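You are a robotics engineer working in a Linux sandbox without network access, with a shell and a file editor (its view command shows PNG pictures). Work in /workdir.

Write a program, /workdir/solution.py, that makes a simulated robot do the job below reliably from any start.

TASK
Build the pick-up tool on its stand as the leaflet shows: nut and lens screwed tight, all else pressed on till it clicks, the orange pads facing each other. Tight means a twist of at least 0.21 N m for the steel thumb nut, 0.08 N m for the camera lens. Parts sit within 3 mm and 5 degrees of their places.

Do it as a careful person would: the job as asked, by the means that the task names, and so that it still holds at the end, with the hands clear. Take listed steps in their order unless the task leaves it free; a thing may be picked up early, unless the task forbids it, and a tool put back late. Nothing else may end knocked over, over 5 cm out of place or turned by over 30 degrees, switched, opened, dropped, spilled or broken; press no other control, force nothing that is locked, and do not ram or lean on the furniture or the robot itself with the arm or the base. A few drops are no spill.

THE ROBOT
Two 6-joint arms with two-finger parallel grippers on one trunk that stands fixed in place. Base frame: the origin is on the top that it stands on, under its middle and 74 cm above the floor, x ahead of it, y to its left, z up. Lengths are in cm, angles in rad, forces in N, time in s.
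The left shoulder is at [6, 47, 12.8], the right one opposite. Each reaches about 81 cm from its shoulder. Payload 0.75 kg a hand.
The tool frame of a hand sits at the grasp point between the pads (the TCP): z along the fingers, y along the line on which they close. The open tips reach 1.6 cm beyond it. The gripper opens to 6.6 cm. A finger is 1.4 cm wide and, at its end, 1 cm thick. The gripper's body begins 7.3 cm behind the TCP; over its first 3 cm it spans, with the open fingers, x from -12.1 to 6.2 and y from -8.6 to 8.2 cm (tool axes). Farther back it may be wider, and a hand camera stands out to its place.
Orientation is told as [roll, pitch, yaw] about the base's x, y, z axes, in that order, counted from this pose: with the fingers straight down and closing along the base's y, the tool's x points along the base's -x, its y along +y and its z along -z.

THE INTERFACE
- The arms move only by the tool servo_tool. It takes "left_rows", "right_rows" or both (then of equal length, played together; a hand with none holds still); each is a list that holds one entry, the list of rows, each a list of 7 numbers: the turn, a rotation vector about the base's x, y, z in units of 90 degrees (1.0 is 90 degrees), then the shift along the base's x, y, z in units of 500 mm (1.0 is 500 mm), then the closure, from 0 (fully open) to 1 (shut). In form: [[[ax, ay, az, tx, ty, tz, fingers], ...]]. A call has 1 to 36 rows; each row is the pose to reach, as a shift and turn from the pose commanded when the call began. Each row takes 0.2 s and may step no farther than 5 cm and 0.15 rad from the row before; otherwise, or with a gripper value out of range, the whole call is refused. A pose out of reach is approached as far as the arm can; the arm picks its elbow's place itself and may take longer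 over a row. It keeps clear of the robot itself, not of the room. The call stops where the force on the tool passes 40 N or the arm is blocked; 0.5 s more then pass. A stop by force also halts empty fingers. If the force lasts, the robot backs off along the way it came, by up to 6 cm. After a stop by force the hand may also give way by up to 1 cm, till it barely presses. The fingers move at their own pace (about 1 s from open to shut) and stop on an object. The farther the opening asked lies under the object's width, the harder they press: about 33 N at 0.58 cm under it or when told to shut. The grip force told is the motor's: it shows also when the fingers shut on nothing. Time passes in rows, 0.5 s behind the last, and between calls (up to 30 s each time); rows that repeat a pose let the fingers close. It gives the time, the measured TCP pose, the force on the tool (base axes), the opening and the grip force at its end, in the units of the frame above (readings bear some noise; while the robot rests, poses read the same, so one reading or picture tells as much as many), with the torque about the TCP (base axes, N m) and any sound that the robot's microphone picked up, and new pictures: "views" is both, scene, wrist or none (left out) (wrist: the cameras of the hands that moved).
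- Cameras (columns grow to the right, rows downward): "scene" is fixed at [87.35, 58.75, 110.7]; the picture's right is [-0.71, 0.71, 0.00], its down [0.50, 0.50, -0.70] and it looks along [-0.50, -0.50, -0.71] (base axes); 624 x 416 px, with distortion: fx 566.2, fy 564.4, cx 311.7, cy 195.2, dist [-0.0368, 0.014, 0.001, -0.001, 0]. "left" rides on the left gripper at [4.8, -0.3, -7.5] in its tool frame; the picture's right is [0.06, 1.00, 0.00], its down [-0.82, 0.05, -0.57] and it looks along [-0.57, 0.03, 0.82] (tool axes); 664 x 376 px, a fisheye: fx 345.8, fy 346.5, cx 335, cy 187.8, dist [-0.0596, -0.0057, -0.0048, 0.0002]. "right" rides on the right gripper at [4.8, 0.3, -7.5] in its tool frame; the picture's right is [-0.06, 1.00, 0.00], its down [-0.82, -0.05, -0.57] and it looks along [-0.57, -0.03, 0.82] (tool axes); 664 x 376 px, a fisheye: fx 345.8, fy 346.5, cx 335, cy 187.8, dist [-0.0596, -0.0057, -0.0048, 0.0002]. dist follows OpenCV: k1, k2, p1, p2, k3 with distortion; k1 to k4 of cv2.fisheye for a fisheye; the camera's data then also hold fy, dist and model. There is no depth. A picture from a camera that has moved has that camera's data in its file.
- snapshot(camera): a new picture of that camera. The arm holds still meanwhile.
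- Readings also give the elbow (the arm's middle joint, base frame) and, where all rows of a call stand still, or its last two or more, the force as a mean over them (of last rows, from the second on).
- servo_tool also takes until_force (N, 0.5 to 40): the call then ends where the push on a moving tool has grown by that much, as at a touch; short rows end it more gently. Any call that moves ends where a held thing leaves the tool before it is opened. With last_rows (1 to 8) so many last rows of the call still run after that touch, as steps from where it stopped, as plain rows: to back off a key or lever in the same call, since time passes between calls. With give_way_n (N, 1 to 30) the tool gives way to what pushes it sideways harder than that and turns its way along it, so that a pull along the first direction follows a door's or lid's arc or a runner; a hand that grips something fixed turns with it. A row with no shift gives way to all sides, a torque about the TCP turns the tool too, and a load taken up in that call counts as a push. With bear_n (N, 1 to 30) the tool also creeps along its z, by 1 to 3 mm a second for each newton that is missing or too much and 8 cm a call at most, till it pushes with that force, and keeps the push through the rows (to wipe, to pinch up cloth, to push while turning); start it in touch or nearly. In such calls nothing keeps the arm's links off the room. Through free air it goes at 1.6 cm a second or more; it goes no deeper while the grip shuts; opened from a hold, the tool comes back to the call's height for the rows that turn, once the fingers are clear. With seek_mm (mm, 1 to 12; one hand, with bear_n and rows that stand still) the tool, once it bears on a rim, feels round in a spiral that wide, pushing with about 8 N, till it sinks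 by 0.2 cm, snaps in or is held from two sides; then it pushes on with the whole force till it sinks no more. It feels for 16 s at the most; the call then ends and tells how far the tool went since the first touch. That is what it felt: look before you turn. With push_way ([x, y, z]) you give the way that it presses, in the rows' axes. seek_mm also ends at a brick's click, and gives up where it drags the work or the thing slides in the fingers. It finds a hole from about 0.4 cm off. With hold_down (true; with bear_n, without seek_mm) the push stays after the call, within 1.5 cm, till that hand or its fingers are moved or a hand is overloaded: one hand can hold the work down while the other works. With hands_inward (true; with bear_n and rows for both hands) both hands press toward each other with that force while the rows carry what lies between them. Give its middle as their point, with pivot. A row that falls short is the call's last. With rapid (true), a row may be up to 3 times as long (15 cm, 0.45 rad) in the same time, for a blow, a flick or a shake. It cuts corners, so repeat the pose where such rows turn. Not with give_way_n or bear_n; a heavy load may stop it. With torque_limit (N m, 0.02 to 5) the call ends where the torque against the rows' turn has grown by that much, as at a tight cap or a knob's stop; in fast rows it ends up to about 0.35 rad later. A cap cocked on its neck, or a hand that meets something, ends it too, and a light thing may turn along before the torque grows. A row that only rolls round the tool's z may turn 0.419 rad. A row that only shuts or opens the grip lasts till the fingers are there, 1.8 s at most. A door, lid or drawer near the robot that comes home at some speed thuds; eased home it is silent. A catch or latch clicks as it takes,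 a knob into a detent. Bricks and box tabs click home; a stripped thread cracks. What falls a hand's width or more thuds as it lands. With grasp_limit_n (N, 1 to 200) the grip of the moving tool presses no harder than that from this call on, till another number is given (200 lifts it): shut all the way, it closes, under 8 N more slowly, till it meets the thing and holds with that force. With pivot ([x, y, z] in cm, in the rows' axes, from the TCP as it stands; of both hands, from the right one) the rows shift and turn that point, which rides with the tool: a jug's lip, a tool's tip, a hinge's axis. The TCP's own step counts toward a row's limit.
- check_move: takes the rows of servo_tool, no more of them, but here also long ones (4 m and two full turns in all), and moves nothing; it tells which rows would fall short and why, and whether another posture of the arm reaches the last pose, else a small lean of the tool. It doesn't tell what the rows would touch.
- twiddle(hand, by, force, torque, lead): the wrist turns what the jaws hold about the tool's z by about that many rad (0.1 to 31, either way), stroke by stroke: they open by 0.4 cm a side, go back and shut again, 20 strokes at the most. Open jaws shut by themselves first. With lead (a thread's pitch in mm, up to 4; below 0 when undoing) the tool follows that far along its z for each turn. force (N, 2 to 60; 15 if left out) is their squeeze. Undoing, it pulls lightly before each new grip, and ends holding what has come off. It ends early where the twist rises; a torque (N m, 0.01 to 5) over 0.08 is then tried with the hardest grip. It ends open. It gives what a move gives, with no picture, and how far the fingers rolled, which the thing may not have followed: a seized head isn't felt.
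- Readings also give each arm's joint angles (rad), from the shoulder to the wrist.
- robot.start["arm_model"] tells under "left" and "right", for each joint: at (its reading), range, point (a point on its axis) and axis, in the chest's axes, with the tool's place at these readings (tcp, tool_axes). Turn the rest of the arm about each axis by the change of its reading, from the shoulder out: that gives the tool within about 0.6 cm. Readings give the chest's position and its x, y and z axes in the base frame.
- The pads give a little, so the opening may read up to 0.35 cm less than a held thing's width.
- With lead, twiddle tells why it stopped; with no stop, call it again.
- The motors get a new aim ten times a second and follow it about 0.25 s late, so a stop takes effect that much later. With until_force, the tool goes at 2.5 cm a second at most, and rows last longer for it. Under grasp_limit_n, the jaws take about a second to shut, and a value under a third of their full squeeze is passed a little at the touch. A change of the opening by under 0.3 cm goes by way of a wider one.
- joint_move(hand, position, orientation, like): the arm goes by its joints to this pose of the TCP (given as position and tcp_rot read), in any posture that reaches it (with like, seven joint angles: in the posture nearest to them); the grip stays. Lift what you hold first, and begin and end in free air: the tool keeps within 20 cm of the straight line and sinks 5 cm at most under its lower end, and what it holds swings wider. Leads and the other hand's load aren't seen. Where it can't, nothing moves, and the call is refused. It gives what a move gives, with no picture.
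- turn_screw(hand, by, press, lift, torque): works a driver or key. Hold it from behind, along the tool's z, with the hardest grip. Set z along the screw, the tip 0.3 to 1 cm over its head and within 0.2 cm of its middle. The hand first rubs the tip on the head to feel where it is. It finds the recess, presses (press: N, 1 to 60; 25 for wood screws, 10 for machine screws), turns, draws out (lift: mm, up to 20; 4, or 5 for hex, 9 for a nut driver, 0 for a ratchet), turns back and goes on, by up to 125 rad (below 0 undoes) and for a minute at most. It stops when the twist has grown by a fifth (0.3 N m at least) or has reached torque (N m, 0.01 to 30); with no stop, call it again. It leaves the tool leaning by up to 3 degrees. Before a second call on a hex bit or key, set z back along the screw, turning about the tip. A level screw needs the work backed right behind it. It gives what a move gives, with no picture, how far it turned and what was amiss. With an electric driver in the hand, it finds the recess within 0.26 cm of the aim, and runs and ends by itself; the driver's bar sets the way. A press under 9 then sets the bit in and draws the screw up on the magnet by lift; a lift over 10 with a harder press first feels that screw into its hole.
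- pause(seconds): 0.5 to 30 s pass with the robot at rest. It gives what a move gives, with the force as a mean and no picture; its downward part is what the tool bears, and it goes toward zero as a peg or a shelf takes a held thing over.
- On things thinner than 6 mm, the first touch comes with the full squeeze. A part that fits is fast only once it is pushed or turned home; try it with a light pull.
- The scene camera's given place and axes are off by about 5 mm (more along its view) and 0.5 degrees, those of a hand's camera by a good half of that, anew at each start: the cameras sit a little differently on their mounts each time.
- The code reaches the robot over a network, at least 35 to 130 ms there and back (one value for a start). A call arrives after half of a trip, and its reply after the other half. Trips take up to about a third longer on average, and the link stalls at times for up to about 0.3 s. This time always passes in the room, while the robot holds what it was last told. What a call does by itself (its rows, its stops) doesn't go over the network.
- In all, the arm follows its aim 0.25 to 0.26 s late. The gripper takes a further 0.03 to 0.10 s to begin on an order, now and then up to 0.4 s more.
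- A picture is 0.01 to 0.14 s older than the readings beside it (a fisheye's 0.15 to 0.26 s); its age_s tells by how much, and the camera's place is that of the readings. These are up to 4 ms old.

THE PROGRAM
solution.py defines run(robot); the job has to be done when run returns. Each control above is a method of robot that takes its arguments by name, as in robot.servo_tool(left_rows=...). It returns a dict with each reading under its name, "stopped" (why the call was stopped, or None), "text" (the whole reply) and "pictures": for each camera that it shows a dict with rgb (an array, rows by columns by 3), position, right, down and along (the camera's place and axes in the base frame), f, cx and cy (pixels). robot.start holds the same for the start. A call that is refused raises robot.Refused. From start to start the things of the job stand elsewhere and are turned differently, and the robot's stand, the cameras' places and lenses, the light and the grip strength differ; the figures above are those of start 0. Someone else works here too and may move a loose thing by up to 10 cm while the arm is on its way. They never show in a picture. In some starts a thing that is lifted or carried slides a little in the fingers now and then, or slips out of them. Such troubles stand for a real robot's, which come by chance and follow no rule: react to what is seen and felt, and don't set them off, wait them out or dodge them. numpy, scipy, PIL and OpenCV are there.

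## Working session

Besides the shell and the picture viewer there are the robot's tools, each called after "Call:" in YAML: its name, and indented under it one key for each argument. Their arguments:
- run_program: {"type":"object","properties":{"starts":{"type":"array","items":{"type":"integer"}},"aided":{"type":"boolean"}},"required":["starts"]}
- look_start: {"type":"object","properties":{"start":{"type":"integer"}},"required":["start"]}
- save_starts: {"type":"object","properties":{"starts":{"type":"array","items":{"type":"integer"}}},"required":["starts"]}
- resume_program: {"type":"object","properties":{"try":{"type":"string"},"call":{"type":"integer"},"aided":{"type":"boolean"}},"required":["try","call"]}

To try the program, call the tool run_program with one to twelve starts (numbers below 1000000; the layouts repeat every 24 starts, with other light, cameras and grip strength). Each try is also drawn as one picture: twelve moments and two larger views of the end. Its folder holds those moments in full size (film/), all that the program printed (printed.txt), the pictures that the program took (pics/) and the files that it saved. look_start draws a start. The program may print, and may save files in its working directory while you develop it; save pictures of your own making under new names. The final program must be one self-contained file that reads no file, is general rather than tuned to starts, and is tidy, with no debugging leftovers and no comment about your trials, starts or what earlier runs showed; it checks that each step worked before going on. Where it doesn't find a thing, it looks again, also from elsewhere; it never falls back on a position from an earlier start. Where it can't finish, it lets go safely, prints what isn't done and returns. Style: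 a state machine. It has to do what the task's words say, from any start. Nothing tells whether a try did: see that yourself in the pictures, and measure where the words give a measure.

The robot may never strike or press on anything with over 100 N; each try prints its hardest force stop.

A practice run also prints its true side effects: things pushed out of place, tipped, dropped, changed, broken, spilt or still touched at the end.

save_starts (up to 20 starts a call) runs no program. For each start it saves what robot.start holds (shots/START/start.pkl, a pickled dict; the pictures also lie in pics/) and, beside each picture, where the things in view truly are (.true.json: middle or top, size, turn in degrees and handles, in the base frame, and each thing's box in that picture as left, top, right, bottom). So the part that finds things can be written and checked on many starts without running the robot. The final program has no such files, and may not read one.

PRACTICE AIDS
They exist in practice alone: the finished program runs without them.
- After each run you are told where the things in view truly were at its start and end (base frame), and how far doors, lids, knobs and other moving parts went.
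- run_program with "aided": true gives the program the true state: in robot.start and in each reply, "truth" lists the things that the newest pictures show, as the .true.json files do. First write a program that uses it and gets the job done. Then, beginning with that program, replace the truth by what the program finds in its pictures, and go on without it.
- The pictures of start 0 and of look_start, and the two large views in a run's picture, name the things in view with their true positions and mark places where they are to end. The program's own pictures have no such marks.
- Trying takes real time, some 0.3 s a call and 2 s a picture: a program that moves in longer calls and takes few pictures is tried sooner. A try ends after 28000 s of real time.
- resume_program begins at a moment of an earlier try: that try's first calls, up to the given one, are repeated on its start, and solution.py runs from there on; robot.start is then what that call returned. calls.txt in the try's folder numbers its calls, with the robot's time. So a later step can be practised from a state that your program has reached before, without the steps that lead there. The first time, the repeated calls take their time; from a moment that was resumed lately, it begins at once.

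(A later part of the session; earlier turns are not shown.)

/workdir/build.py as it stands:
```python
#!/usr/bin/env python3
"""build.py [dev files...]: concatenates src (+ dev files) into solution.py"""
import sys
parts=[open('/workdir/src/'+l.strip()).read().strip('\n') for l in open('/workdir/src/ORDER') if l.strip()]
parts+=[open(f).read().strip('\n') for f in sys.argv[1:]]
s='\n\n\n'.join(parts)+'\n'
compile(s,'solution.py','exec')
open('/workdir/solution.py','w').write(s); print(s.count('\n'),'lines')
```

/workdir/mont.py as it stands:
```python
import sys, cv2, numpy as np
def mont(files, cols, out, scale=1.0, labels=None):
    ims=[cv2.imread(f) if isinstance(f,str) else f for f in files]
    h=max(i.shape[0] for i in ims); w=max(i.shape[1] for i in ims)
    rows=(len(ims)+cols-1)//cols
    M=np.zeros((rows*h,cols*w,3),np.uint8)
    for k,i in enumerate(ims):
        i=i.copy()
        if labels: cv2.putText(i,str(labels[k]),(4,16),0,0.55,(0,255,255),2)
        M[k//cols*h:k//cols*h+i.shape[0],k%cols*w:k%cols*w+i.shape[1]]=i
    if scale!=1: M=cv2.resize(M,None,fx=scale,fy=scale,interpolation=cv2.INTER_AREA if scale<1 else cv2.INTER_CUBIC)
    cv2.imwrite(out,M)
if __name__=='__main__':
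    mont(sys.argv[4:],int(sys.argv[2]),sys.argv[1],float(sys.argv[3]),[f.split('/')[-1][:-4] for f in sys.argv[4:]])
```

```bash
cd /workdir; cat src/a_base.py src/d_kin.py src/f_arm.py
```

```text
from collections import namedtuple
from enum import Enum
from functools import cache
from itertools import product

import cv2
import numpy as np
from numpy.lib.stride_tricks import sliding_window_view
from scipy.linalg import block_diag
from scipy.ndimage import distance_transform_edt
from scipy.spatial.transform import Rotation

# ----------------------------------------------------------------------------------------
# Poses (4x4 matrices, cm) and twists (turn, shift)
# ----------------------------------------------------------------------------------------

DEG = np.pi / 180
X, Y, Z = np.eye(3)
DOWN = np.diag([-1.0, 1.0, -1.0])


def turn(vector):
    return cv2.Rodrigues(np.asarray(vector, float))[0]


def turn_vector(matrix):
    return Rotation.from_matrix(matrix).as_rotvec()


def pose(position=(0, 0, 0), rotation=None):
    out = np.eye(4)
    out[:3, 3] = position
    if rotation is not None:
        out[:3, :3] = rotation
    return out


def flat(x, y, z=0.0, yaw=0.0):
    return pose((x, y, z), turn(Z * yaw))


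def inverse(p):
    return pose(-p[:3, :3].T @ p[:3, 3], p[:3, :3].T)


def apply(p, points):
    return np.asarray(points, float) @ p[:3, :3].T + p[:3, 3]


def moved(p, twist):
    """The pose after a twist given in its own axes."""
    return p @ pose(twist[3:], turn(twist[:3]))


def twist_between(a, b):
    d = inverse(a) @ b
    return np.r_[turn_vector(d[:3, :3]), d[:3, 3]]


def adjoint(p):
    """Carries a twist from the axes of p into the axes that p is given in."""
    out = np.zeros((6, 6))
    out[:3, :3] = out[3:, 3:] = p[:3, :3]
    out[3:, :3] = np.cross(p[:3, 3], p[:3, :3].T).T
    return out


def yaw_of(p):
    return np.arctan2(p[1, 0], p[0, 0])


def wrap(angle, period=2 * np.pi):
    return (angle + period / 2) % period - period / 2


def unit(v):
    return v / (np.linalg.norm(v, axis=-1, keepdims=True) + 1e-12)


def spaced(start, end, pitch):
    return np.linspace(start, end, int(np.ceil((end - start) / pitch)) + 1)


def spread(turns_deg, shifts):
    """Covariance of a twist from its standard deviations."""
    return np.diag(np.r_[np.ones(3) * turns_deg * DEG, np.ones(3) * shifts] ** 2)
# ----------------------------------------------------------------------------------------
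# The arm's kinematics (six joints; the left arm's turning joints are mirrored to the right's sense)
# ----------------------------------------------------------------------------------------

UPPER_ARM = np.array([5.95, 0.0, 30.0])
FOREARM = 30.0
HAND = 19.98


def chain(shoulder, q):
    """The tool's pose, and a point on and the direction of each joint's axis."""
    waist = turn(Z * q[0])
    upper = waist @ turn(Y * q[1])
    fore = upper @ turn(Y * q[2])
    rolled = fore @ turn(Z * q[3])
    tool = rolled @ turn(Y * q[4]) @ turn(Z * q[5])
    elbow = shoulder + upper @ UPPER_ARM
    wrist = elbow + fore[:, 2] * FOREARM
    points = np.array([shoulder, shoulder, elbow, wrist, wrist, wrist])
    axes = np.array([Z, waist[:, 1], waist[:, 1], fore[:, 2], rolled[:, 1], tool[:, 2]])
    return pose(wrist + tool[:, 2] * HAND, tool), points, axes


def joints_for(shoulder, tool):
    wrist = tool[:3, 3] - tool[:3, 2] * HAND - shoulder
    upper, slant = np.linalg.norm(UPPER_ARM), np.arctan2(UPPER_ARM[0], UPPER_ARM[2])
    bend = np.arccos(np.clip((wrist @ wrist - upper ** 2 - FOREARM ** 2) / (2 * upper * FOREARM), -1, 1))
    lift = (np.arctan2(np.hypot(*wrist[:2]), wrist[2]) - slant
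            - np.arctan2(FOREARM * np.sin(bend), upper + FOREARM * np.cos(bend)))
    waist = np.arctan2(wrist[1], wrist[0])
    rest = (turn(Z * waist) @ turn(Y * (lift + bend + slant))).T @ tool[:3, :3]
    return np.array([waist, lift, bend + slant, np.arctan2(rest[1, 2], rest[0, 2]),
                     np.arccos(np.clip(rest[2, 2], -1, 1)), np.arctan2(rest[2, 1], -rest[2, 0])])
# ----------------------------------------------------------------------------------------
# An arm: readings, its camera, and motion in spite of soft joints
# ----------------------------------------------------------------------------------------

FULL_OPENING = 6.6
TIP = 1.5
MOST_ROWS = 36


class Trouble(Exception):
    """A step did not go as it should."""


class Arm:
    DEAD_BAND = np.array([5, 10, 4.5, 3, 2.5, 5]) * 1e-3
    STIFFNESS = np.array([85, 265, 227, 48, 42, 10.4])
    OFFSETS = np.array([1.5, 1.5, 1.5, 1.5, 1.5, 4.0]) * DEG
    WOBBLE = np.array([0.06, 0.08, 0.08, 0.15, 0.15, 0.2]) * DEG

    def __init__(self, robot, side, belief):
        self.robot, self.side, self.belief = robot, side, belief
        self.sign = 1 if side == "left" else -1
        self.shoulder = np.array([6.0, 47.0 * self.sign, 12.8])
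        self.lens = Lens(robot.start["pictures"][side])
        axes = np.array([[0.06 * self.sign, 0.998, 0], [-0.817, 0.049 * self.sign, -0.575],
                         [-0.574, 0.034 * self.sign, 0.818]]).T
        self.mount = pose((4.75, -0.29 * self.sign, -7.55), Rotation.from_matrix(axes).as_matrix())
        self.offsets, self.wobble, self.lead, self.sag = np.zeros((4, 6))
        self.closure, self.q, self.held, self.width = 0.0, None, None, 0.0
        self.snaps = self.pops = 0
        belief.reset(self, block_diag(np.diag(self.OFFSETS ** 2), np.diag(self.WOBBLE ** 2), spread(0.3, 0.25)))
        self.take(robot.start)
        self.aim = joints_for(self.shoulder, pose(robot.start[side + "_position"], DOWN))
        self.free = True

    def correct(self, change):
        self.offsets = self.offsets + change[:6]
        self.wobble = self.wobble + change[6:12]
        self.mount = moved(self.mount, change[12:])

    def take(self, reply):
        """Notes the readings; the farther the joints have moved, the less is known of their wobble."""
        side = self.side
        rotation = Rotation.from_euler("xyz", reply[side + "_tcp_rot"]).as_matrix() @ DOWN
        q = joints_for(self.shoulder, pose(reply[side + "_position"], rotation))
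        if self.q is not None:
            way = np.abs(q - self.q)
            kept = np.exp(-way / 0.15 - way.max() / 0.6)
            self.wobble = self.wobble * kept
            noise = np.r_[np.ones(6) * way.max() * (0.015 * DEG) ** 2, (1 - kept ** 2) * self.WOBBLE ** 2, np.zeros(6)]
            self.belief.evolve(self, np.r_[np.ones(6), kept, np.ones(6)], np.diag(noise))
        self.q, self.reply = q, reply
        self.opening = reply[side + "_gripper_width"]
        return reply

    @property
    def tool(self):
        return self.tool_at(self.q)

    def tool_at(self, q):
        return chain(self.shoulder, q + self.offsets + self.wobble)[0]

    def joints(self, tool):
        """The readings at which the tool truly has this pose."""
        return joints_for(self.shoulder, tool) - self.offsets - self.wobble

    def joint_twists(self, frame):
        """How the tool moves with each joint, as twists in the axes of a frame."""
        _, points, axes = chain(self.shoulder, self.q + self.offsets + self.wobble)
        return adjoint(inverse(frame)) @ np.c_[axes, np.cross(points, axes)].T

    def sight(self, thing):
        """The thing's pose as the camera should see it, and how that depends on what the belief holds."""
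        if thing.holder is self:
            seen_at, by_joints = inverse(self.mount) @ thing.at, np.zeros((6, 6))
        else:
            seen_at, by_joints = inverse(self.tool @ self.mount) @ thing.at, self.joint_twists(thing.at)
        return seen_at, {thing: np.eye(6), self: -np.hstack([by_joints, by_joints, adjoint(inverse(seen_at))])}

    def look(self):
        picture = self.robot.snapshot(camera=self.side)["pictures"][self.side]
        return View(picture, self.lens, self.mount, self.opening)

    def rows(self, path):
        start = chain(self.shoulder, self.aim)[0]
        rows, before = [], np.zeros(3)
        for q in path:
            tool = chain(self.shoulder, q)[0]
            vector = turn_vector(tool[:3, :3] @ start[:3, :3].T)
            before = min(vector, vector - 2 * np.pi * unit(vector), key=lambda v: np.linalg.norm(v - before))
            rows.append(np.r_[before / (np.pi / 2), (tool[:3, 3] - start[:3, 3]) / 50, self.closure].tolist())
        return {self.side + "_rows": [rows]}

    def paced(self, start, stops, share=1.0):
        """The stops, with as many rows between them as keep each step within a share of what a row may take."""
        path = []
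        for end in stops:
            tools = [chain(self.shoulder, q)[0] for q in np.linspace(start, end, 2 + int(np.abs(end - start).max() / 0.2))]
            steps = np.array([twist_between(a, b) for a, b in zip(tools, tools[1:])])
            turning = 0.4 if np.abs(end - start)[:5].max() < 1e-9 else 0.14
            longest = max(np.linalg.norm(steps[:, :3], axis=1).max() / turning, np.linalg.norm(steps[:, 3:], axis=1).max() / 4.6)
            path += list(np.linspace(start, end, 2 + int(len(steps) * longest / share))[1:])
            start = end
        return path

    def play(self, path, **options):
        """Moves the joints' aim along a path; true if it was run to its end."""
        path = self.paced(self.aim, path)
        for first in range(0, len(path), MOST_ROWS):
            part = path[first:first + MOST_ROWS]
            reply = self.take(self.robot.servo_tool(**self.rows(part), views="none", **options))
            stopped = bool(reply["stopped"]) or "out of reach" in reply["text"]
            self.aim, self.free = self.q if stopped else part[-1], False
            heard = reply.get("heard") or ""
            self.snaps, self.pops = self.snaps + heard.count("snap"), self.pops + heard.count("pop")
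            if self.held and (self.opening < 0.55 * self.width or "left the tool" in (reply["stopped"] or "")):
                raise Trouble(f"the {self.part_with().kind} slipped out of the {self.side} hand")
            if stopped:
                return False
        return True

    def part_with(self):
        """Notes that the hand no longer holds its part; gives the part."""
        part, self.held = self.held, None
        part.at, part.holder = self.tool @ part.at, None
        return part

    def aims(self, path):
        """The aims that take the joints along a path: ahead of them by their sag and their dead band."""
        if self.free:
            self.sag = self.aim - self.q - self.lead
        aims = []
        for before, q in zip([self.q] + path, path):
            self.lead = np.clip(self.lead + 3 * (q - before), -self.DEAD_BAND, self.DEAD_BAND)
            aims.append(q + self.lead + self.sag)
        return aims

    def follow(self, path, holds=1, **options):
        """Moves the joints along a path in free air; true if they got to its end."""
        aims = self.aims(path)
        self.free = self.play(aims + aims[-1:] * holds, **options)
        return self.free

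    def load(self, force):
        """How far the aim must be from the joints for the hand to push with a force."""
        return force @ self.joint_twists(pose(self.tool[:3, 3]))[3:] / 100 / self.STIFFNESS

    def nudge(self, shift, yaw=0.0):
        """The joints' change for a short shift of the fingertips by the shoulder's lift and the wrist alone.

        Unlike a straight move, it keeps its line even where a joint sticks or the hand is held up.
        """
        joints, change = [1, 3, 4, 5], np.zeros(6)
        twists = self.joint_twists(pose(apply(self.tool, Z * TIP)))
        change[joints] = np.linalg.solve(twists[2:, joints], np.r_[yaw, shift])
        return change

    def ramp(self, aim, rows, holds=1, **options):
        return self.play(list(np.linspace(self.aim, aim, rows + 1)[1:]) + [aim] * holds, **options)

    def roll(self, angle, rows=1, holds=0, **options):
        return self.ramp(self.aim + np.r_[np.zeros(5), angle], rows, holds, **options)

    def reset_aim(self):
        """Makes the aim known again by naming a pose outright."""
        goal = chain(self.shoulder, self.q + self.sag)[0]
        angles = Rotation.from_matrix(goal[:3, :3] @ DOWN).as_euler("xyz")
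        aim = self.q + self.sag
        self.take(self.robot.joint_move(hand=self.side, position=goal[:3, 3].tolist(), orientation=angles.tolist(),
                                        like=list(self.reply[self.side + "_joint angles"])))
        self.aim, self.free = aim, False

    def line(self, goal, step, start=None):
        """Joint readings along a straight line to a pose."""
        start = self.tool if start is None else start
        shift, turning = goal[:3, 3] - start[:3, 3], turn_vector(goal[:3, :3] @ start[:3, :3].T)
        n = int(max(np.linalg.norm(shift) / step, np.linalg.norm(turning) / 0.11)) + 1
        return [self.joints(pose(start[:3, 3] + shift * k / n, turn(turning * k / n) @ start[:3, :3]))
                for k in range(1, n + 1)]

    def glide(self, goal, step=3.0, **options):
        return self.follow(self.line(goal, step), **options)

    def can_follow(self, path, more=()):
        few = [path[k] for k in np.unique(np.linspace(0, len(path) - 1, 30).astype(int))] + list(more)
        try:
            return "every row is in reach" in self.robot.check_move(**self.rows(np.array(few) + self.sag))["text"]
        except self.robot.Refused:
            return False

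    def hold(self, rows, **options):
        free = self.free
        done = self.play([self.aim] * rows, **options)
        self.free = free and done
        return done

    def grip(self, opening, **options):
        self.set_jaws(opening)
        return self.hold(1, **options)

    def set_jaws(self, opening):
        """Sets the opening that the next rows ask for."""
        self.closure = float(np.clip(1 - opening / FULL_OPENING, 0, 1))

    # Moves near and in touch

    def reaching(self, point, tip=Z * TIP):
        """The hand's pose, shifted so that a point of it lies at a point of the room."""
        return pose(point - apply(self.tool, tip)) @ self.tool

    def miss(self, goal):
        """The shift that the fingertips, or the foot of what they hold, still lack to a pose."""
        foot = self.held.at[:3, 3] if self.held else Z * TIP
        return apply(goal, foot) - apply(self.tool, foot)

    def hover(self, goal, height):
        """Goes to where the shoulder's lift alone will bring the hand down to a pose, and comes there from above."""
        high, low = (self.joints(goal) + self.nudge(Z * h) for h in (height + 1.5, height))
        rows = len(self.line(raised(goal, height + 1.5), 0.5))
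        self.follow([*np.linspace(self.q, high, rows + 1)[1:], *np.linspace(high, low, 6)[1:]], holds=1)

    def steer(self, goal, drop, guided):
        """The joints' change that lets the hand down and halves its sideways miss; a guided hand is left some slack."""
        aside, yaw = self.miss(goal)[:2], yaw_of(goal @ inverse(self.tool))
        aside = unit(aside) * max(0, np.linalg.norm(aside) - 0.1 * guided)
        return self.nudge(np.r_[aside / 2, -drop], np.sign(yaw) * max(0, abs(yaw) - 0.015 * guided) / 2)

    def sink(self, goal, guide=0.0):
        """Lets the hand down in short steps; true if it got to a pose or something clicked.

        Below the height of the guide, what it holds is led by what it enters.
        """
        snaps, lowest, patience = self.snaps, -self.miss(goal)[2], 8
        while (height := -self.miss(goal)[2]) > 0.06 and self.snaps == snaps:
            if height < lowest - 0.1:
                lowest, patience = height, max(patience, 5)
            if not patience or not self.ramp(self.aim + self.steer(goal, 0.2 * (patience > 2), height < guide), 2, 0):
                return False
            patience -= 1
        return True

    def rise(self, height):
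        """Takes the fingertips straight off what they press on, without dragging it sideways."""
        self.ramp(self.aim + self.nudge(Z * height), int(height / 0.3), 0)

    def press(self, goal, most):
        """Pushes down ever harder, with at most this force, till something clicks or the hand is at a pose."""
        rest, snaps, height, force = self.aim, self.snaps, -self.miss(goal)[2], 3
        while force <= most and height > 0 and self.snaps == snaps:
            if not self.ramp(rest + self.load(-Z * force), 2):
                break
            before, height = height, -self.miss(goal)[2]
            rest = rest + self.steer(goal, before - height, True)
            force += 3 * (before - height < 0.1)
        self.ramp(rest, 2, 0)
```

```bash
cd /workdir; cat src/i_world.py; cat dev/u3.py dev/u7.py dev/v5.py dev/dbg.py dev/wrap.py dev/quiet.py dev/z1.py dev/y2.py
```

```text
# ----------------------------------------------------------------------------------------
# What stands where
# ----------------------------------------------------------------------------------------

STOCK = {kind: 1 for kind in [*HANDLING, "stand", "rest"]} | {"cup": 2, "finger": 2}


class Shot(namedtuple("Shot", "arm q view")):
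    """A view, and the joint readings at which it was taken."""

    def camera(self):
        return self.arm.tool_at(self.q) @ self.arm.mount


class Surroundings:
    """Where the bench should show and does not, something is taken to stand like a board that leans away."""

    CELLS = np.dstack(np.meshgrid(np.arange(-40.0, 90), np.arange(-80.0, 80), 0.0))
    SLOPE, TOP = 1.8, 28.0

    def __init__(self, shots=(), things=(), arm_bases=()):
        seen, bench = np.zeros((2, *self.CELLS.shape[:2]), bool)
        for shot in shots:
            view = shot.view
            pixels = view.lens.project(apply(inverse(shot.camera()), self.CELLS))
            plain = np.linalg.norm(tint(cv2.GaussianBlur(view.image, (0, 0), 1.5)) * (0.35, 1, 1), axis=2) < 0.13
            plain = sample(plain * view.clear, pixels, cv2.INTER_NEAREST)
            bench |= cv2.morphologyEx(plain, cv2.MORPH_OPEN, np.ones((3, 3))) > 0
            seen |= cv2.erode(sample(view.clear, pixels, cv2.INTER_NEAREST), np.ones((5, 5))) > 0
        bench |= self.covered(things, 1.2)
        nearest = tuple(distance_transform_edt(~(seen | bench), return_distances=False, return_indices=True))
        hidden = cv2.morphologyEx((seen & ~bench)[nearest].astype(np.uint8), cv2.MORPH_OPEN, np.ones((7, 7))) > 0
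        board = hidden & ~self.covered(arm_bases, 4)
        self.inland, self.beside = self.distances(hidden), self.distances(board)
        self.before = cv2.erode(self.distances(board, (30, 1)), np.ones((13, 1)))

    def covered(self, things, margin):
        cells = np.zeros(self.CELLS.shape[:2], bool)
        for shape, at in (thing.footprint() for thing in things):
            cells |= shape.distance(apply(inverse(at), self.CELLS.reshape(-1, 3))).reshape(cells.shape) < margin
        return cells

    @staticmethod
    def distances(area, pitch=1):
        """How far each cell is from an area; below zero inside it."""
        signed = distance_transform_edt(~area, pitch) - distance_transform_edt(area, pitch) if area.any() else 99.0 + area
        return signed.astype(np.float32)

    def value(self, field, points):
        return sample(field, points[..., :2] - self.CELLS[0, 0, :2])

    def inland_at(self, points):
        return self.value(self.inland, points)

    def room(self, points):
        over = np.maximum(self.value(self.before, points) + points[:, 2] / self.SLOPE, points[:, 2] - self.TOP)
        return np.maximum(self.value(self.beside, points), over).min()


class World:
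    def __init__(self, robot):
        self.robot, self.belief = robot, Belief()
        self.arms = [Arm(robot, side, self.belief) for side in ("left", "right")]
        self.fixtures = [Thing("pole", flat(0, 0))] + [Thing("arm base", flat(*arm.shoulder[:2])) for arm in self.arms]
        self.things, self.surroundings = [], Surroundings()

    def all_of(self, kind):
        return [thing for thing in self.things if thing.kind == kind]

    def missing(self):
        return [kind for kind, count in STOCK.items() if len(self.all_of(kind)) < count]

    def add(self, kind, at, doubt):
        thing = Thing(kind, at)
        self.things.append(thing)
        self.belief.reset(thing, doubt)
        return thing

    def drop(self, thing):
        self.things.remove(thing)
        self.belief.forget(thing)

    def discover(self, arm, view):
        """Notes each upright thing that a view shows, as one seen before or as a new one."""
        scan = Scan(view, arm.tool @ arm.mount, self.surroundings)
        sightings = distinct(scan.guesses(STOCK, SURE, calibrated=False), SURE)
        for merit, kind, at in sorted(sightings, key=lambda s: (not self.all_of(s[1]), STOCK[s[1]], -s[0])):
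            seen_at = inverse(scan.camera) @ at
            fits = [(*self.compare(arm, thing, seen_at), thing) for thing in self.all_of(kind)]
            surprise, start, thing = min(fits, key=lambda entry: entry[0], default=(np.inf, seen_at, None))
            if surprise > 20:
                at, start = arm.tool @ arm.mount @ seen_at, seen_at
                eye = (arm.tool @ arm.mount)[:3, 3]
                foot = eye + (at[:3, 3] - eye) * eye[2] / (eye[2] - at[2, 3])
                thing = self.add(kind, flat(*foot[:2], 0, yaw_of(at)), spread([0.1, 0.1, 20], [4, 4, 0.02 + 0.4 * (kind == "finger")]))
            guess, jacobians = arm.sight(thing)
            fit = Fit(view, thing.shape, guess, self.belief.doubt(jacobians) + model_doubt(thing.shape, guess), on_table=True, start=start)
            thing.evidence += merit - 1.05
            if fit.support > GOOD_FIT - 0.1:
                take_in(arm, thing, fit)

    def compare(self, arm, thing, seen_at):
        """How surprising it would be that a sighting is of this thing, and the sighting turned as the thing is."""
        guess, jacobians = arm.sight(thing)
        angle = yaw_of(inverse(seen_at) @ guess)
        seen_at = seen_at @ flat(0, 0, 0, angle - wrap(angle, 2 * np.pi / symmetry(thing.kind)))
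        miss = twist_between(guess, seen_at)
        ray = inverse(guess)[:3, 3]
        doubt = self.belief.doubt(jacobians) + spread(12, 0.15) + block_diag(np.zeros((3, 3)), np.outer(ray, ray) * 0.03 ** 2)
        return miss @ np.linalg.solve(doubt, miss), seen_at

    def prune(self):
        """Keeps the things that were seen well, and of each kind no more than there are."""
        kept = []
        for thing in sorted(self.things, key=lambda thing: -thing.evidence):
            if (thing.evidence < 0.25 or sum(other.kind == thing.kind for other in kept) >= STOCK[thing.kind]
                    or any(overlap(thing.shape, thing.at, other.shape, other.at) for other in kept + self.fixtures)):
                self.drop(thing)
            else:
                kept.append(thing)

    def scan(self, shot, but=None):
        """A scan of a picture in which the known things are accounted for."""
        arm, q, view = shot
        scan = Scan(view, shot.camera(), self.surroundings)
        for thing in self.things + self.fixtures:
            if thing is not but and thing.holder in (None, arm):
                scan.explain(thing.shape, arm.tool_at(q) @ thing.at if thing.holder else thing.at)
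        return scan

    def obstacles(self, but=None, more=()):
        standing = [thing for thing in self.things if thing.holder is None and thing is not but]
        return Obstacles([*self.fixtures, *standing, *more], self.surroundings)

    def vacant(self, kind, at):
        """Whether a thing of this kind is missing, and no other stands in this place."""
        return kind in self.missing() and not any(overlap(SHAPES[kind], at, other.shape, other.at)
                                                  for other in self.things + self.fixtures if other.holder is None)

    def observe(self, arm, loose=()):
        """Takes a picture and refines the belief on the things near by."""
        view = arm.look()
        for thing in self.things:
            thing.support = 0.0
        seen = [(thing, arm.sight(thing)[0]) for thing in self.things if thing.holder in (None, arm)]
        seen = [(thing, np.linalg.norm(at[:3, 3])) for thing, at in seen
                if in_view(view, thing.shape, at) > (0.05 if thing.holder or thing.kind == "plate" else 0.3)]
        for thing, distance in sorted(seen, key=lambda s: (s[0].holder is None, -s[0].shape.radius)):
            if distance < 36:
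                near = [other for other, _ in seen if other.holder or not thing.holder and gap(other, thing) < 6]
                thing.support = track(arm, view, thing, near, looseness(thing) if thing.holder or thing in loose else None)
        return Shot(arm, arm.q, view)

    def merit(self, shot, thing):
        """How well a picture bears out that a thing stands where it is believed to."""
        return self.scan(shot, thing).weigh(thing.shape, thing.at, resting_doubt(thing.at, 0.5, 1, 0.08, 0.08))[0]
# offline planning over all layouts from the true poses (no guard unless online)
import sys
if 'Job' not in globals(): exec(open('/workdir/dev/load.py').read())
cv2.setNumThreads(1)
def hy(T): return f"{yaw_of(T@pose((0,0,0),DOWN))/DEG:.0f}/{np.degrees(np.arcsin(np.clip(T[2,0],-1,1))):.0f}"
def desc(p):
    if p is None: return 'NONE'
    return f"{p.arm.side[0]}{p.cost:.0f} {hy(p.part.at@p.grip)}>{hy(p.seat.at()@p.grip)}"+('' if p.seat.base else f' MOVE{tuple(int(v) for v in p.seat.place[:2,3])} t{tilt_of(p.seat.place)/DEG:.0f} drop{p.seat.place[2,3]+p.part.shape.lowest(p.seat.place[:3,:3]):.1f}')
def all_truth(st):
    th={}
    for c in ['scene','left','right']:
        for t in json.load(open(f'/workdir/shots/{st%24}/pics/000_{c}.true.json'))['things']: th[(t['name'],tuple(t['centre']))]=t
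    return list(th.values())
def fake_guard(arm,tool,slack=0):
    r=np.hypot(*(tool[:2,3]-arm.shoulder[:2])); body=apply(tool,BODY_POINTS)
    return r>12+slack and np.hypot(*(body[:,:2]-arm.shoulder[:2]).T).min()>8.3+slack and np.hypot(*body[:,:2].T).min()>2.5+slack
def job_for(st):
    job=Job(Fake(pickle.load(open(f'/workdir/shots/{st%24}/start.pkl','rb')))); W=job.cell; W.allowed=fake_guard; T=all_truth(st); back=st%24 in(0,11,13)
    for t in T:
        if t['name'] in KIND:
            k=KIND[t['name']]; at=true_pose(t)
            if t['tilt']>45: at=flat(*t['centre'][:2],0,t['yaw']*DEG)@resting_poses(k)[2 if t['tilt']<88 else 3][0]
            W.add(k,at,spread(1,1))
    ys=range(0,6) if back else range(-7,5)
    best=max(ys,key=lambda y:min(SHAPES['stand'].distance(apply(inverse(flat(22.3 if back else 12.7,y,0,90*DEG)),[t.at[:3,3]]))[0]-t.shape.radius for t in W.things))
    W.add('stand',flat(22.3 if back else 12.3,best,0,(90 if back else -90)*DEG),spread(1,1))
    C=Surroundings.CELLS; risen=(C[...,0]>43) if back else (C[...,0]<-8)
    for a in W.arms: risen|=np.hypot(C[...,0]-6,C[...,1]-a.shoulder[1])<11
    for t in T:
        if t['name']=='leaflet' and not back:
            l=apply(inverse(flat(*t['centre'][:2],0,t['yaw']*DEG)),C); risen|=(abs(l[...,0])<t['size'][0]/2)&(abs(l[...,1])<t['size'][1]/2)
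    risen=risen.astype(np.uint8); o,i=(np.minimum(cv2.distanceTransform(p,cv2.DIST_L2,5),99) for p in (1-risen,risen)); W.surroundings.inland=o-i
    return job
def dry_run(job,upto=14):
    out=[]; W=job.cell
    while len(job.mounted)<upto:
        t0=time.time(); step=STEPS[len(job.mounted)]; parts=job.loose_parts()
        if not parts: parts=[W.add(step.kind,flat(24,-60),spread(1,1))]; p=None; d='absent'
        else:
            try: job.handled=parts[0]; job.troubles=0; W.drop,drop=(lambda t:None),W.drop; job.unclipped=lambda:0; job.choose(); p=job.plan
            except Trouble: p=None
            finally: W.drop=drop
            d=desc(p)
        part=p.part if p else parts[0]
        out.append(f"{step.kind[:4]}{tuple(int(v) for v in part.at[:2,3])} {d}".replace(', ',',')+(f' {time.time()-t0:.0f}s' if time.time()-t0>6 else ''))
        if p and not p.seat.base and job.moves<3:
            pl=p.seat.place; job.moves+=1
            if tilt_of(pl)<min(45*DEG,part.shape.tipping) or tilt_of(pl)<part.shape.tipping-10*DEG: part.at=flat(*pl[:2,3],0,yaw_of(pl))
            else: part.at=raised(pl,-pl[2,3]-part.shape.lowest(pl[:3,:3]))
            continue
        part.at=job.seat().at(); part.base=job.seat().base; job.mounted.append(part); job.moves=0
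    return out
if __name__=='__main__':
    for st in map(int,sys.argv[1:]):
        t0=time.time(); job=job_for(st); out=dry_run(job)
        cam=job.cell.all_of('camera')[0]
        print(st,f'{time.time()-t0:.0f}s','; '.join(out),'| regrip',desc(Planner(job.cell,cam).gripping())[:16],flush=True)
exec(open('/workdir/dev/u3.py').read().split("if __name__")[0])
import types
def real_job(run):
    j=job_of(run,0); j.cell.allowed=fake_guard2; return j
def fake_guard2(arm,tool,slack=0):
    body=apply(tool,BODY_POINTS[BODY_POINTS[:,2]>-12]); cam=apply(tool,[(6.2,0,-7.3),(6.2,0,-11)])
    r=np.hypot(*(np.vstack([body,cam])[:,:2]-arm.shoulder[:2]).T).min()
    return r>9.7+slack and np.hypot(*body[:,:2].T).min()>2.5+slack
if __name__=='__main__':
  for run in sys.argv[1:]:
    t0=time.time(); j=real_job(run); P=dry_run(j); import re
    print(run,f'{time.time()-t0:.0f}s','; '.join(p for p in P if 'NONE' in p or 'MOVE' in p or 'absent' in p or (m:=re.search(r' [lr](\d+) ',p)) and int(m[1])>(19 if p[:3] in('cup','fin') else 11)),flush=True)
exec(open('/workdir/dev/load.py').read())
ims=[];names=[]
for run in sys.argv[1:]:
    j=job_of(run,60); W=j.cell; C=calls(run); shots=[shot_of(W,C,c[0]) for c in C if c[1]=='snapshot' and c[0]<34][:8]; s=int(run.split('start')[1])%24
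    S=Surroundings(shots,W.things+W.fixtures[:1],W.fixtures[1:])
    H=np.where(S.beside<2,np.clip((2-S.before)*S.SLOPE,0,30),0)
    im=cv2.applyColorMap((H*8).astype(np.uint8),cv2.COLORMAP_HOT)
    im=cv2.resize(im,None,fx=3,fy=3,interpolation=cv2.INTER_NEAREST); px=lambda p:(int((p[0]+40.5)*3),int((p[1]+80.5)*3))
    for t in j.cell.things+j.cell.fixtures: cv2.circle(im,px(t.at[:2,3]),int(t.shape.radius*3),(255,155,55),1)
    for t in json.load(open(f'/workdir/shots/{s}/pics/000_scene.true.json'))['things']:
        if t['name']=='leaflet':
            a,b=t['size'][:2]; P=apply(flat(*t['centre'][:2],0,t['yaw']*DEG),[(-a/2,-b/2,0),(a/2,-b/2,0),(a/2,b/2,0),(-a/2,b/2,0)]); cv2.polylines(im,[np.array([px(p) for p in P])],True,(255,255,0),1)
    ims.append(np.ascontiguousarray(im[::-1])); names.append(run)
mont(ims,4,'/workdir/v/m.png',1,names)
import os,glob,functools
cv2.setNumThreads(1)
R=None; _print=print
def log(*a): _print(f'[{R.n} {R.last["t"]:.0f}s]',*a,flush=True)
def hy(T): return f"{yaw_of(T@pose((0,0,0),DOWN))/DEG:.0f}/{np.degrees(np.arcsin(np.clip(T[2,0],-1,1))):.0f}"
def desc(p): return f"{p.part.kind} {p.part.at[:2,3].round()} {p.arm.side[0]} c{p.cost:.1f} w{p.width:.2f} {hy(p.part.at@p.grip)}>{hy(p.seat.at()@p.grip)}"+('' if p.seat.base else f' MOVE to {p.seat.place[:3,3]} up{p.seat.place[2,2]:.1f}')
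def rel(seat,at):
    d=inverse(seat.at())@at; return np.r_[d[:3,3]*10,np.degrees([np.arctan2(d[0,2],d[2,2]),np.arctan2(d[1,2],d[2,2]),yaw_of(d)])].round(1)
def hook(cls,name):
    def deco(after):
        f=getattr(cls,name)
        @functools.wraps(f)
        def g(s,*a,**k):
            r=f(s,*a,**k); after(r,s,*a,**k); return r
        setattr(cls,name,g)
    return deco
_obs=World.observe
def observe(s,a,loose=()):
    was=a.held.at if a.held else None
    r=_obs(s,a,loose)
    log(' see',' '.join(f'{t.kind[:4]}:{t.support*100:.0f}' for t in s.things if t.support), f'SLID {(a.held.at-was)[:3,3]*10} {twist_between(was,a.held.at)[:3]/DEG}' if a.held and np.linalg.norm((a.held.at-was)[:3,3])>.15 else '')
    return r
World.observe=observe
@hook(World,'merit')
def _(r,s,shot,t): log(' merit',t.kind,round(r,2))
@hook(World,'prune')
def _(r,s): log('SURVEY missing',s.missing())
def gs(r): return ' '.join(f"{k[:4]}{m:.2f}({at[0,3]:.0f},{at[1,3]:.0f},{at[2,3]:.1f},t{tilt_of(at)/DEG:.0f})" for m,k,at in sorted(r,key=lambda g:-g[0])[:6])
_distinct=distinct
def distinct(g,least):
    r=_distinct(g,least)
    if least!=SURE and g: log(' hints' if least==0 else f' inspected>{least:.2f}',gs(r if least==0 else list({(x[1],round(tilt_of(x[2]))):x for x in sorted(g,key=lambda x:x[0])}.values())))
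    return r
TR=[]
_miss=Arm.miss
def trace(name):
    f=getattr(Arm,name)
    def g(s,*a,**k):
        goal=a[0]; tr=[]; ramp=s.ramp
        def ramp2(*aa,**kk):
            r=ramp(*aa,**kk); tr.append(-_miss(s,goal)*10); return r
        tr.append(-_miss(s,goal)*10); s.ramp=ramp2; sn=s.snaps
        try: r=f(s,*a,**k)
        finally: del s.ramp
        s.last_sink=tr[-1]
        if name=='press' or s.held or not r or len(a)>1:
            log(f' {name}',r if name=='sink' else a[1],'SNAP' if s.snaps>sn else '',' '.join('%.1f/%.0f'%(t[2],np.hypot(*t[:2])*10) for t in tr),'xy',tr[-1][:2].round(1))
        return r
    setattr(Arm,name,g)
for _n in ('sink','press'): trace(_n)
@hook(Cell,'insert')
def _(r,s,a,seat): log(' inserted',r,rel(seat,a.tool@a.held.at),'grip',a.reply[a.side+'_grasp_force'])
@hook(Cell,'stroke')
def _(r,s,a,angle,rows,sq,tw): log(f' stroke {r[0]:.2f}/{angle:.2f} {r[1]} sq{sq} tw{tw} at',a.last_sink.round(1))
@hook(Cell,'stroke_range')
def _(r,s,a,part): log(' range',np.round(r,2),'at',round(a.q[5],2))
@hook(Arm,'reset_aim')
def _(r,s): log(' reset_aim')
@hook(Cell,'sits')
def _(r,s,a,part,seat,h,least): s.last_sit=rel(seat,part.at)
@hook(Job,'check')
def _(r,s):
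    p=s.plan; tr=[t for t in truth_list(R.truth or []) if KIND[t['name']]==p.part.kind]
    t=min(tr,key=lambda t:np.hypot(*(p.part.at[:2,3]-t['centre'][:2])),default=None)
    log('CHECK',p.part.kind,r.name,f'sup{p.part.support:.2f}',s.cell.last_sit,'' if t is None else f"true {t['centre'][:2]} z{t['foot_top_z'][0]} yaw{t['yaw']} tilt{t['tilt']}")
_reseat=Cell.reseat
def reseat(s,p,q):
    log('RESEAT',q,desc(p).split(' MOVE')[0]); r=_reseat(s,p,q); log(' reseated',r); return r
Cell.reseat=reseat
_choose=Job.choose
def choose(s):
    register(); r=s.cell.robot
    for o in s.cell.arms+[s.cell]: o.robot=None
    pickle.dump(s,open(f'state{R.nread}.pkl','wb'))
    for o in s.cell.arms+[s.cell]: o.robot=r
    n=R.nread; t0=time.time(); st=_choose(s); log(f'== state{n} real {time.time()-R.t0:.0f}s',desc(s.plan) if st is State.PICK else st.name,f'({time.time()-t0:.0f}s)'); return st
Job.choose=choose
def run(robot):
    global R
    R=Logged(robot); R.nread=0; rec=R._rec
    def _rec(name,kw,r):
        rec(name,kw,r)
        if 'left_position' in r:
            R.nread=R.n; R.last=r
            if r.get('heard') or r['stopped'] or 'out of reach' in r['text']: log('  !',r.get('heard') or '',(r['stopped'] or notes(r)[:160]*(not r.get('heard'))).replace('; the commanded pose is now the measured one',''))
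    R._rec=_rec
    if robot.start['t']>0:
        run_,n=open('/workdir/dev/resume.txt').read().split(); job=load_state(run_,int(n)); c=job.cell; R.n=R.nread=int(n)
        for o in c.arms+[c]: o.robot=R
        for t in c.things+c.fixtures: t.shape=SHAPES[t.kind]
        for a in c.arms: a.take(robot.start)
        for a in c.arms:
            if np.abs(a.aim-a.q).max()>.045: a.sag=np.array([0,-.02,.005,0,-.015,0]); a.lead=np.zeros(6); a.reset_aim(); a.hold(2); a.free=True
        job.run(State.CHOOSE)
    else: Job(R).run()
    log('END real',round(time.time()-R.t0))
def print(*a):
    log(*a)
import pickle, time, sys, traceback
np.set_printoptions(precision=2,suppress=True,linewidth=170)
class Logged:
    def __init__(s,robot,n=0):
        s.Refused=robot.Refused; s._r=robot; s.start=robot.start; s.n=n; s.f=open('calls.pkl','wb'); s.truth={}; s.last=robot.start; s._rec('start',{},robot.start); s.t0=time.time()
    def _rec(s,name,kw,r):
        import os; os.makedirs('snaps',exist_ok=True); q=dict(r); q['pictures']={}
        for h,p in (r.get('pictures') or {}).items():
            cv2.imwrite(f'snaps/{s.n}_{h}.png',np.ascontiguousarray(p['rgb'][...,::-1]),[cv2.IMWRITE_PNG_COMPRESSION,1]); q['pictures'][h]={**p,'rgb':f'snaps/{s.n}_{h}.png'}
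        pickle.dump((s.n,name,kw,q),s.f); s.f.flush()
        if r.get('truth') and r.get('pictures'): s.truth=r['truth']
    def __getattr__(s,name):
        def call(**kw):
            s.n+=1
            r=getattr(s._r,name)(**kw); s._rec(name,kw,r)
            if 'left_position' in r: s.last=r
            return r
        return call
def notes(r): return ' | '.join(l for l in r['text'].split('\n') if not l.startswith(('t:','left_','right_','chest','left joints allow','right joints allow')))
KIND={'adapter plate':'plate','steel thumb nut':'nut','red air coupling':'red coupling','blue air coupling':'blue coupling','black camera':'camera','camera lens':'lens','ring light':'ring light','white diffuser':'diffuser','gripper body':'gripper body','vacuum block':'vacuum block','gripper finger':'finger','suction cup':'cup','finger rest':'rest'}
def true_pose(t):
    return flat(t['centre'][0],t['centre'][1],t['foot_top_z'][0],t['yaw']*DEG)@flat(-0.15*(t['name']=='gripper finger'),0)
def truth_list(tr):
    if isinstance(tr,dict): tr=tr.get('things') or [t for v in tr.values() if isinstance(v,list) for t in v]
    return [t for t in tr if t['name'] in KIND]
def register():
    import types
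    m=types.ModuleType('<run_path>'); m.__dict__.update(globals()); sys.modules['<run_path>']=m
def load_state(run,n):
    import glob
    register(); return pickle.load(open(glob.glob(f'/workdir/runs/{run}*/state{n}.pkl')[0],'rb'))
_out=open('log.txt','w')
def log(*a):
    s=' '.join(map(str,(f'[{R.n} {R.last["t"]:.0f}s]',*a))); _out.write(s+'\n'); _out.flush()
    if str(a[0]).startswith(('Trouble','Not','No ','The ','END')): _print(s)
STEPS[:]=[STEPS[i] for i in (0,1,6,7)]
Job.rescue=lambda s:None
def st(a): return f"lag{((a.aim-a.q)*1e3).round()} F{a.reply[a.side+'_wrist_force']}"
def experiment(job):
    c=job.cell; cam,lens=c.all_of('camera')[0],c.all_of('lens')[0]
    plan=Planner(c,cam).gripping(); a=plan.arm; rng=np.random.default_rng(int(R.start['left_position'][0]*100))
    def net(): return sum(x.snaps-x.pops for x in c.arms)
    good=net()
    def over(spin=0):
        a.set_jaws(FULL_OPENING); c.travel(a,raised(cam.at@flat(0,0,0,spin)@plan.grip,9)); c.observe(a)
    def contact(opening,point):
        a.grip(opening); goal=a.reaching(point,(0.25,0,TIP)); a.hover(goal,1.0); a.sink(raised(goal,-0.5),0.5); return goal
    def top(): return apply(lens.at,Z*3.6)
    def mend():
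        if net()>=good: return
        over(); g=contact(2.2,top()); a.press(raised(g,-2),30); log('RES via lens',net()>=good,st(a)); a.rise(2.5); a.hold(2)
        if net()>=good: log('RES via lens kept'); return
        for spin in (np.pi/4,-np.pi/4):
            if hand_cost(a,cam.at@flat(0,0,2,spin)@plan.grip,4.5,c.obstacles(cam))<30 or spin<0: break
        over(spin); a.grip(4.5); a.glide(a.reaching(apply(cam.at,Z*6.4),(0.25,0,TIP)),0.4,holds=2); g=contact(4.5,apply(cam.at,Z*4.42)); r=net()>=good
        if not r: a.press(raised(g,-2),21)
        log('RES corners',r,net()>=good,st(a)); a.rise(2.5); a.glide(raised(a.tool,4),.7)
        for _ in range(3):
            if net()<good: log('RES grip',c.reseat(plan),net()>=good)
    def t_press(most,how):
        over(); g=contact(2.2,top()); p0=net()<good
        if most: a.press(raised(g,-2),most)
        p1=net()<good; s=st(a)
        if how=='rise': a.rise(2.5); a.hold(2)
        else: a.glide(c.overhead(g,2),0.7); a.hold(2)
        log('TEST press',most,how,'pop: sink',p0,'press',p1,'end',net()<good,s)
    def t_drag(ang):
        over(); g=contact(2.2,top()); rest=a.aim; d=turn(Z*ang)@X; k=0; t0=a.tool
        while k<10 and net()>=good:
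            k+=1; a.ramp(rest+a.nudge(d*0.1*k),2,0)
        log('TEST drag',round(ang/DEG),'pop',net()<good,'at',k,'moved',((a.tool-t0)[:3,3]*10).round(1),st(a)); a.ramp(rest,4); a.rise(2.5); a.hold(2)
    def t_side(sign):
        over(); a.grip(4.3); a.glide(a.reaching(apply(lens.at,Z*2.5),(0.25,0,TIP)),0.3,holds=2); rest=a.aim; d=a.tool[:3,1]*sign*(1,1,0); k=0; t0=a.tool; tr=[]
        while k<18 and net()>=good:
            k+=1; a.ramp(rest+a.nudge(d*0.1*k),2,0); tr.append(round(float((a.tool-t0)[:3,3]@d*10),1))
        log('TEST side',sign,'pop',net()<good,'at',k,tr,st(a)); a.ramp(rest,4); a.glide(raised(a.tool,4),.7)
    T=[(t_press,15,'rise'),(t_press,15,'glide'),(t_press,33,'rise'),(t_drag,rng.integers(4)*np.pi/2),(t_side,1),(t_press,15,'rise'),(t_press,15,'glide'),(t_drag,rng.integers(4)*np.pi/2)]
    for f,*args in T:
        try:
            f(*args); mend()
        except Trouble as e: log('Trouble',e); c.back_off(a)
        if net()<good: log('Not mended'); break
_park=Job.park
def park(s):
    if len(s.mounted)==len(STEPS) and s.unclipped()<=0 and not hasattr(s,'done'): s.done=1; experiment(s)
    return _park(s)
Job.park=park
# online: survey + plan only
exec(open('/workdir/dev/u3.py').read().split("def all_truth")[0].split("cv2.setNumThreads(1)")[1])
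exec("def dry_run"+open('/workdir/dev/u3.py').read().split("if __name__")[0].split("def dry_run")[1])
def planonly(s):
    register(); r=s.cell.robot
    for o in s.cell.arms+[s.cell]: o.robot=None
    pickle.dump(s,open(f'state{R.nread}.pkl','wb'))
    for o in s.cell.arms+[s.cell]: o.robot=r
    log('missing',s.cell.missing(),'stand',s.cell.all_of('stand')[0].at[:2,3])
    Job.choose=_choose
    _al=Cell.allowed; L=[]
    def al(c,arm,tool,slack=0.0):
        r=_al(c,arm,tool,slack); L.append((arm.side,tool,slack,r)); return r
    Cell.allowed=al
    for l in dry_run(s): log('PLAN',l)
    log('PLAN regrip',desc(Planner(s.cell,s.cell.all_of('camera')[0]).gripping()))
    pickle.dump(L,open('guard.pkl','wb'))
    s.unclipped=lambda:0
    return State.END
Job.choose=planonly
```

```bash
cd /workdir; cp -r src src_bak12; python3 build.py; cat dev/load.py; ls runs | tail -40
```

```text
2335 lines
import sys,glob,pickle,json,time
sys.path.insert(0,'/workdir'); sys.path.insert(0,'/workdir/dev')
from mont import mont
ORDER=[l.strip() for l in open('/workdir/src/ORDER') if l.strip()]
for _f in ORDER: exec(compile(open('/workdir/src/'+_f).read(),'/workdir/src/'+_f,'exec'))
np.set_printoptions(precision=2,suppress=True,linewidth=170)
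def read_pose(r,h): return pose(r[h+'_position'],Rotation.from_euler('xyz',r[h+'_tcp_rot']).as_matrix()@DOWN)
def cam_pose(p):
    u,_,v=np.linalg.svd(np.array([p['right'],p['down'],p['along']],float).T); return pose(p['position'],u@v)
def nominal_mount(h):
    s=1 if h=='right' else -1
    u,_,v=np.linalg.svd(np.array([[-.06*s,.998,0],[-.817,-.049*s,-.575],[-.574,-.034*s,.818]]).T); return pose((4.75,.29*s,-7.55),u@v)
_L={}
def mkview(r,h):
    p=r['pictures'][h]; k=(p['f'],p['cx'])
    if k not in _L: _L[k]=Lens(p)
    v=View(p,_L[k],nominal_mount(h),r[h+'_gripper_width']); v.read=read_pose(r,h); v.cam=v.read@nominal_mount(h); v.h=h; v.r=r; v.rgb=p['rgb']; return v
def old_views(runs=('005_start2','006_start2')):
    out={}
    for run in runs:
        for i,e in enumerate(pickle.load(open(f'/workdir/runs/{run}/log.pkl','rb'))):
            for h in ['left','right']:
                if h in e['r'].get('pictures',{}): out[f'{run[:3]}.{i}{h[0]}']=mkview(e['r'],h)
    return out
def draw(v,items,size=None,zoom=2,centre=None,on_table=False):
    """items: (shape, seen_at[, colour]); size: crop around first item"""
    pts=[(Outline(v,it[0],it[1]).pixels,it[2] if len(it)>2 else (0,0,255)) for it in items]
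    im=np.ascontiguousarray(v.rgb[...,::-1]); o=np.zeros(2); wh=np.array([664,376])*zoom
    if size:
        P=pts[0][0] if len(pts[0][0]) else np.array([[330.,180]]); c=(P.min(0)+P.max(0))/2; wh=np.array(size if np.ndim(size) else (size,size)); zoom=min(wh/(P.max(0)-P.min(0)+24)); o=c-wh/2/zoom
    im=cv2.warpAffine(im,np.array([[1/zoom,0,o[0]],[0,1/zoom,o[1]]]),tuple(int(k) for k in wh),flags=cv2.INTER_CUBIC|cv2.WARP_INVERSE_MAP)
    for P,c in pts:
        for u in (P-o)*zoom: cv2.circle(im,(int(u[0]*16),int(u[1]*16)),16,c,-1,cv2.LINE_AA,4)
    return np.ascontiguousarray(im[::-1,::-1])
def rectify(v,seen_at,z,xr,yr,res=0.02):
    xs,ys=np.meshgrid(np.arange(xr[0],xr[1],res),np.arange(yr[1],yr[0],-res))
    uv=v.lens.project(apply(seen_at,np.dstack([xs,ys,0*xs+z]))).astype(np.float32)
    im=cv2.remap(np.ascontiguousarray(v.rgb[...,::-1]),uv,None,cv2.INTER_CUBIC)
    for x in range(int(xr[0]),int(xr[1])+1):
        for y in range(int(yr[0]),int(yr[1])+1):
            cv2.drawMarker(im,(int(round((x-xr[0])/res)),int(round((yr[1]-y)/res))),(0,0,255) if x%5==0 and y%5==0 else (0,200,0),cv2.MARKER_CROSS,7)
    return im
SH={'left':np.array([6,47,12.8]),'right':np.array([6,-47,12.8])}
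def calls(run):
    f=open(glob.glob(f'/workdir/runs/{run}'+('' if 'start' in run else '*')+'/calls.pkl')[0],'rb'); out=[]
    while True:
        try: out.append(pickle.load(f))
        except Exception: return out
        ps=out[-1][3].get('pictures') or {}
        for h in ps:
            if isinstance(ps[h]['rgb'],str): ps[h]=LazyPic(ps[h]); ps[h].dir=f.name.rsplit('/',1)[0]
class LazyPic(dict):
    def __getitem__(s,k):
        v=dict.__getitem__(s,k)
        return np.ascontiguousarray(cv2.imread(s.dir+'/'+v)[...,::-1]) if k=='rgb' else v
def notes(r): return ' | '.join(l for l in r['text'].split('\n') if not l.startswith(('t:','left_','right_','chest','left joints allow','right joints allow')))
exec(open('/workdir/dev/wrap.py').read())
np.set_printoptions(precision=2,suppress=True,linewidth=170)
class Fake:
    def __init__(s,start): s.start=start
def truth_of(start):
    th={}
    for c in ['scene','left','right']:
        for t in json.load(open(f'/workdir/shots/{start%24}/pics/000_{c}.true.json'))['things']: th[(t['name'],tuple(t['centre']))]=t
    return [t for t in th.values() if t['name'] in KIND]
def replay(run):
    """yields (n, arm, view) for each snapshot, keeping the arms' readings up to date"""
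    C=calls(run); B=Belief(); arms={h:Arm(Fake(C[0][3]),h,B) for h in SH}
    def gen():
        for n,name,kw,r in C[1:]:
            if 'left_position' in r:
                for a in arms.values(): a.take(r)
            if name=='snapshot' and kw['camera'] in arms:
                a=arms[kw['camera']]; p=r['pictures'][a.side]; v=View(p,a.lens,a.mount,a.opening); v.rgb=p['rgb']; v.h=a.side; yield n,a,v
    return B,arms,gen()
def job_of(run,n=None):
    import types
    m=types.ModuleType('<run_path>'); m.__dict__.update(globals()); sys.modules['<run_path>']=m
    fs=sorted(glob.glob(f'/workdir/runs/{run}'+('' if 'start' in run else '*')+'/state*.pkl'),key=lambda f:int(f.split('state')[-1][:-4]))
    f=[f for f in fs if n is None or int(f.split('state')[-1][:-4])<=n] or fs[:1]
    j=pickle.load(open(f[-1],'rb'))
    for t in j.cell.things+j.cell.fixtures: t.shape=SHAPES[t.kind]; t.merit=getattr(t,'merit',SURE)
    return j
def shot_of(W,C,n):
    _,name,kw,r=C[n]; a=W.arms[kw['camera']=='right']; last=[c[3] for c in C[:n] if 'left_position' in c[3]][-1]; a.take(last)
    v=View(r['pictures'][a.side],a.lens,a.mount,a.opening); v.rgb=r['pictures'][a.side]['rgb']; return Shot(a,a.q,v)
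043_start28
043_start29
043_start30
043_start31
043_start32
043_start33
043_start34
043_start35
044_start36
044_start37
044_start39
044_start40
044_start42
044_start43
044_start44
044_start45
044_start46
044_start47
044_start51
045_start72
045_start73
045_start74
045_start75
045_start76
045_start77
045_start78
045_start79
045_start80
045_start81
045_start82
045_start83
046_start100
046_start102
046_start103
046_start104
046_start105
046_start96
046_start97
046_start99
x044_57
```

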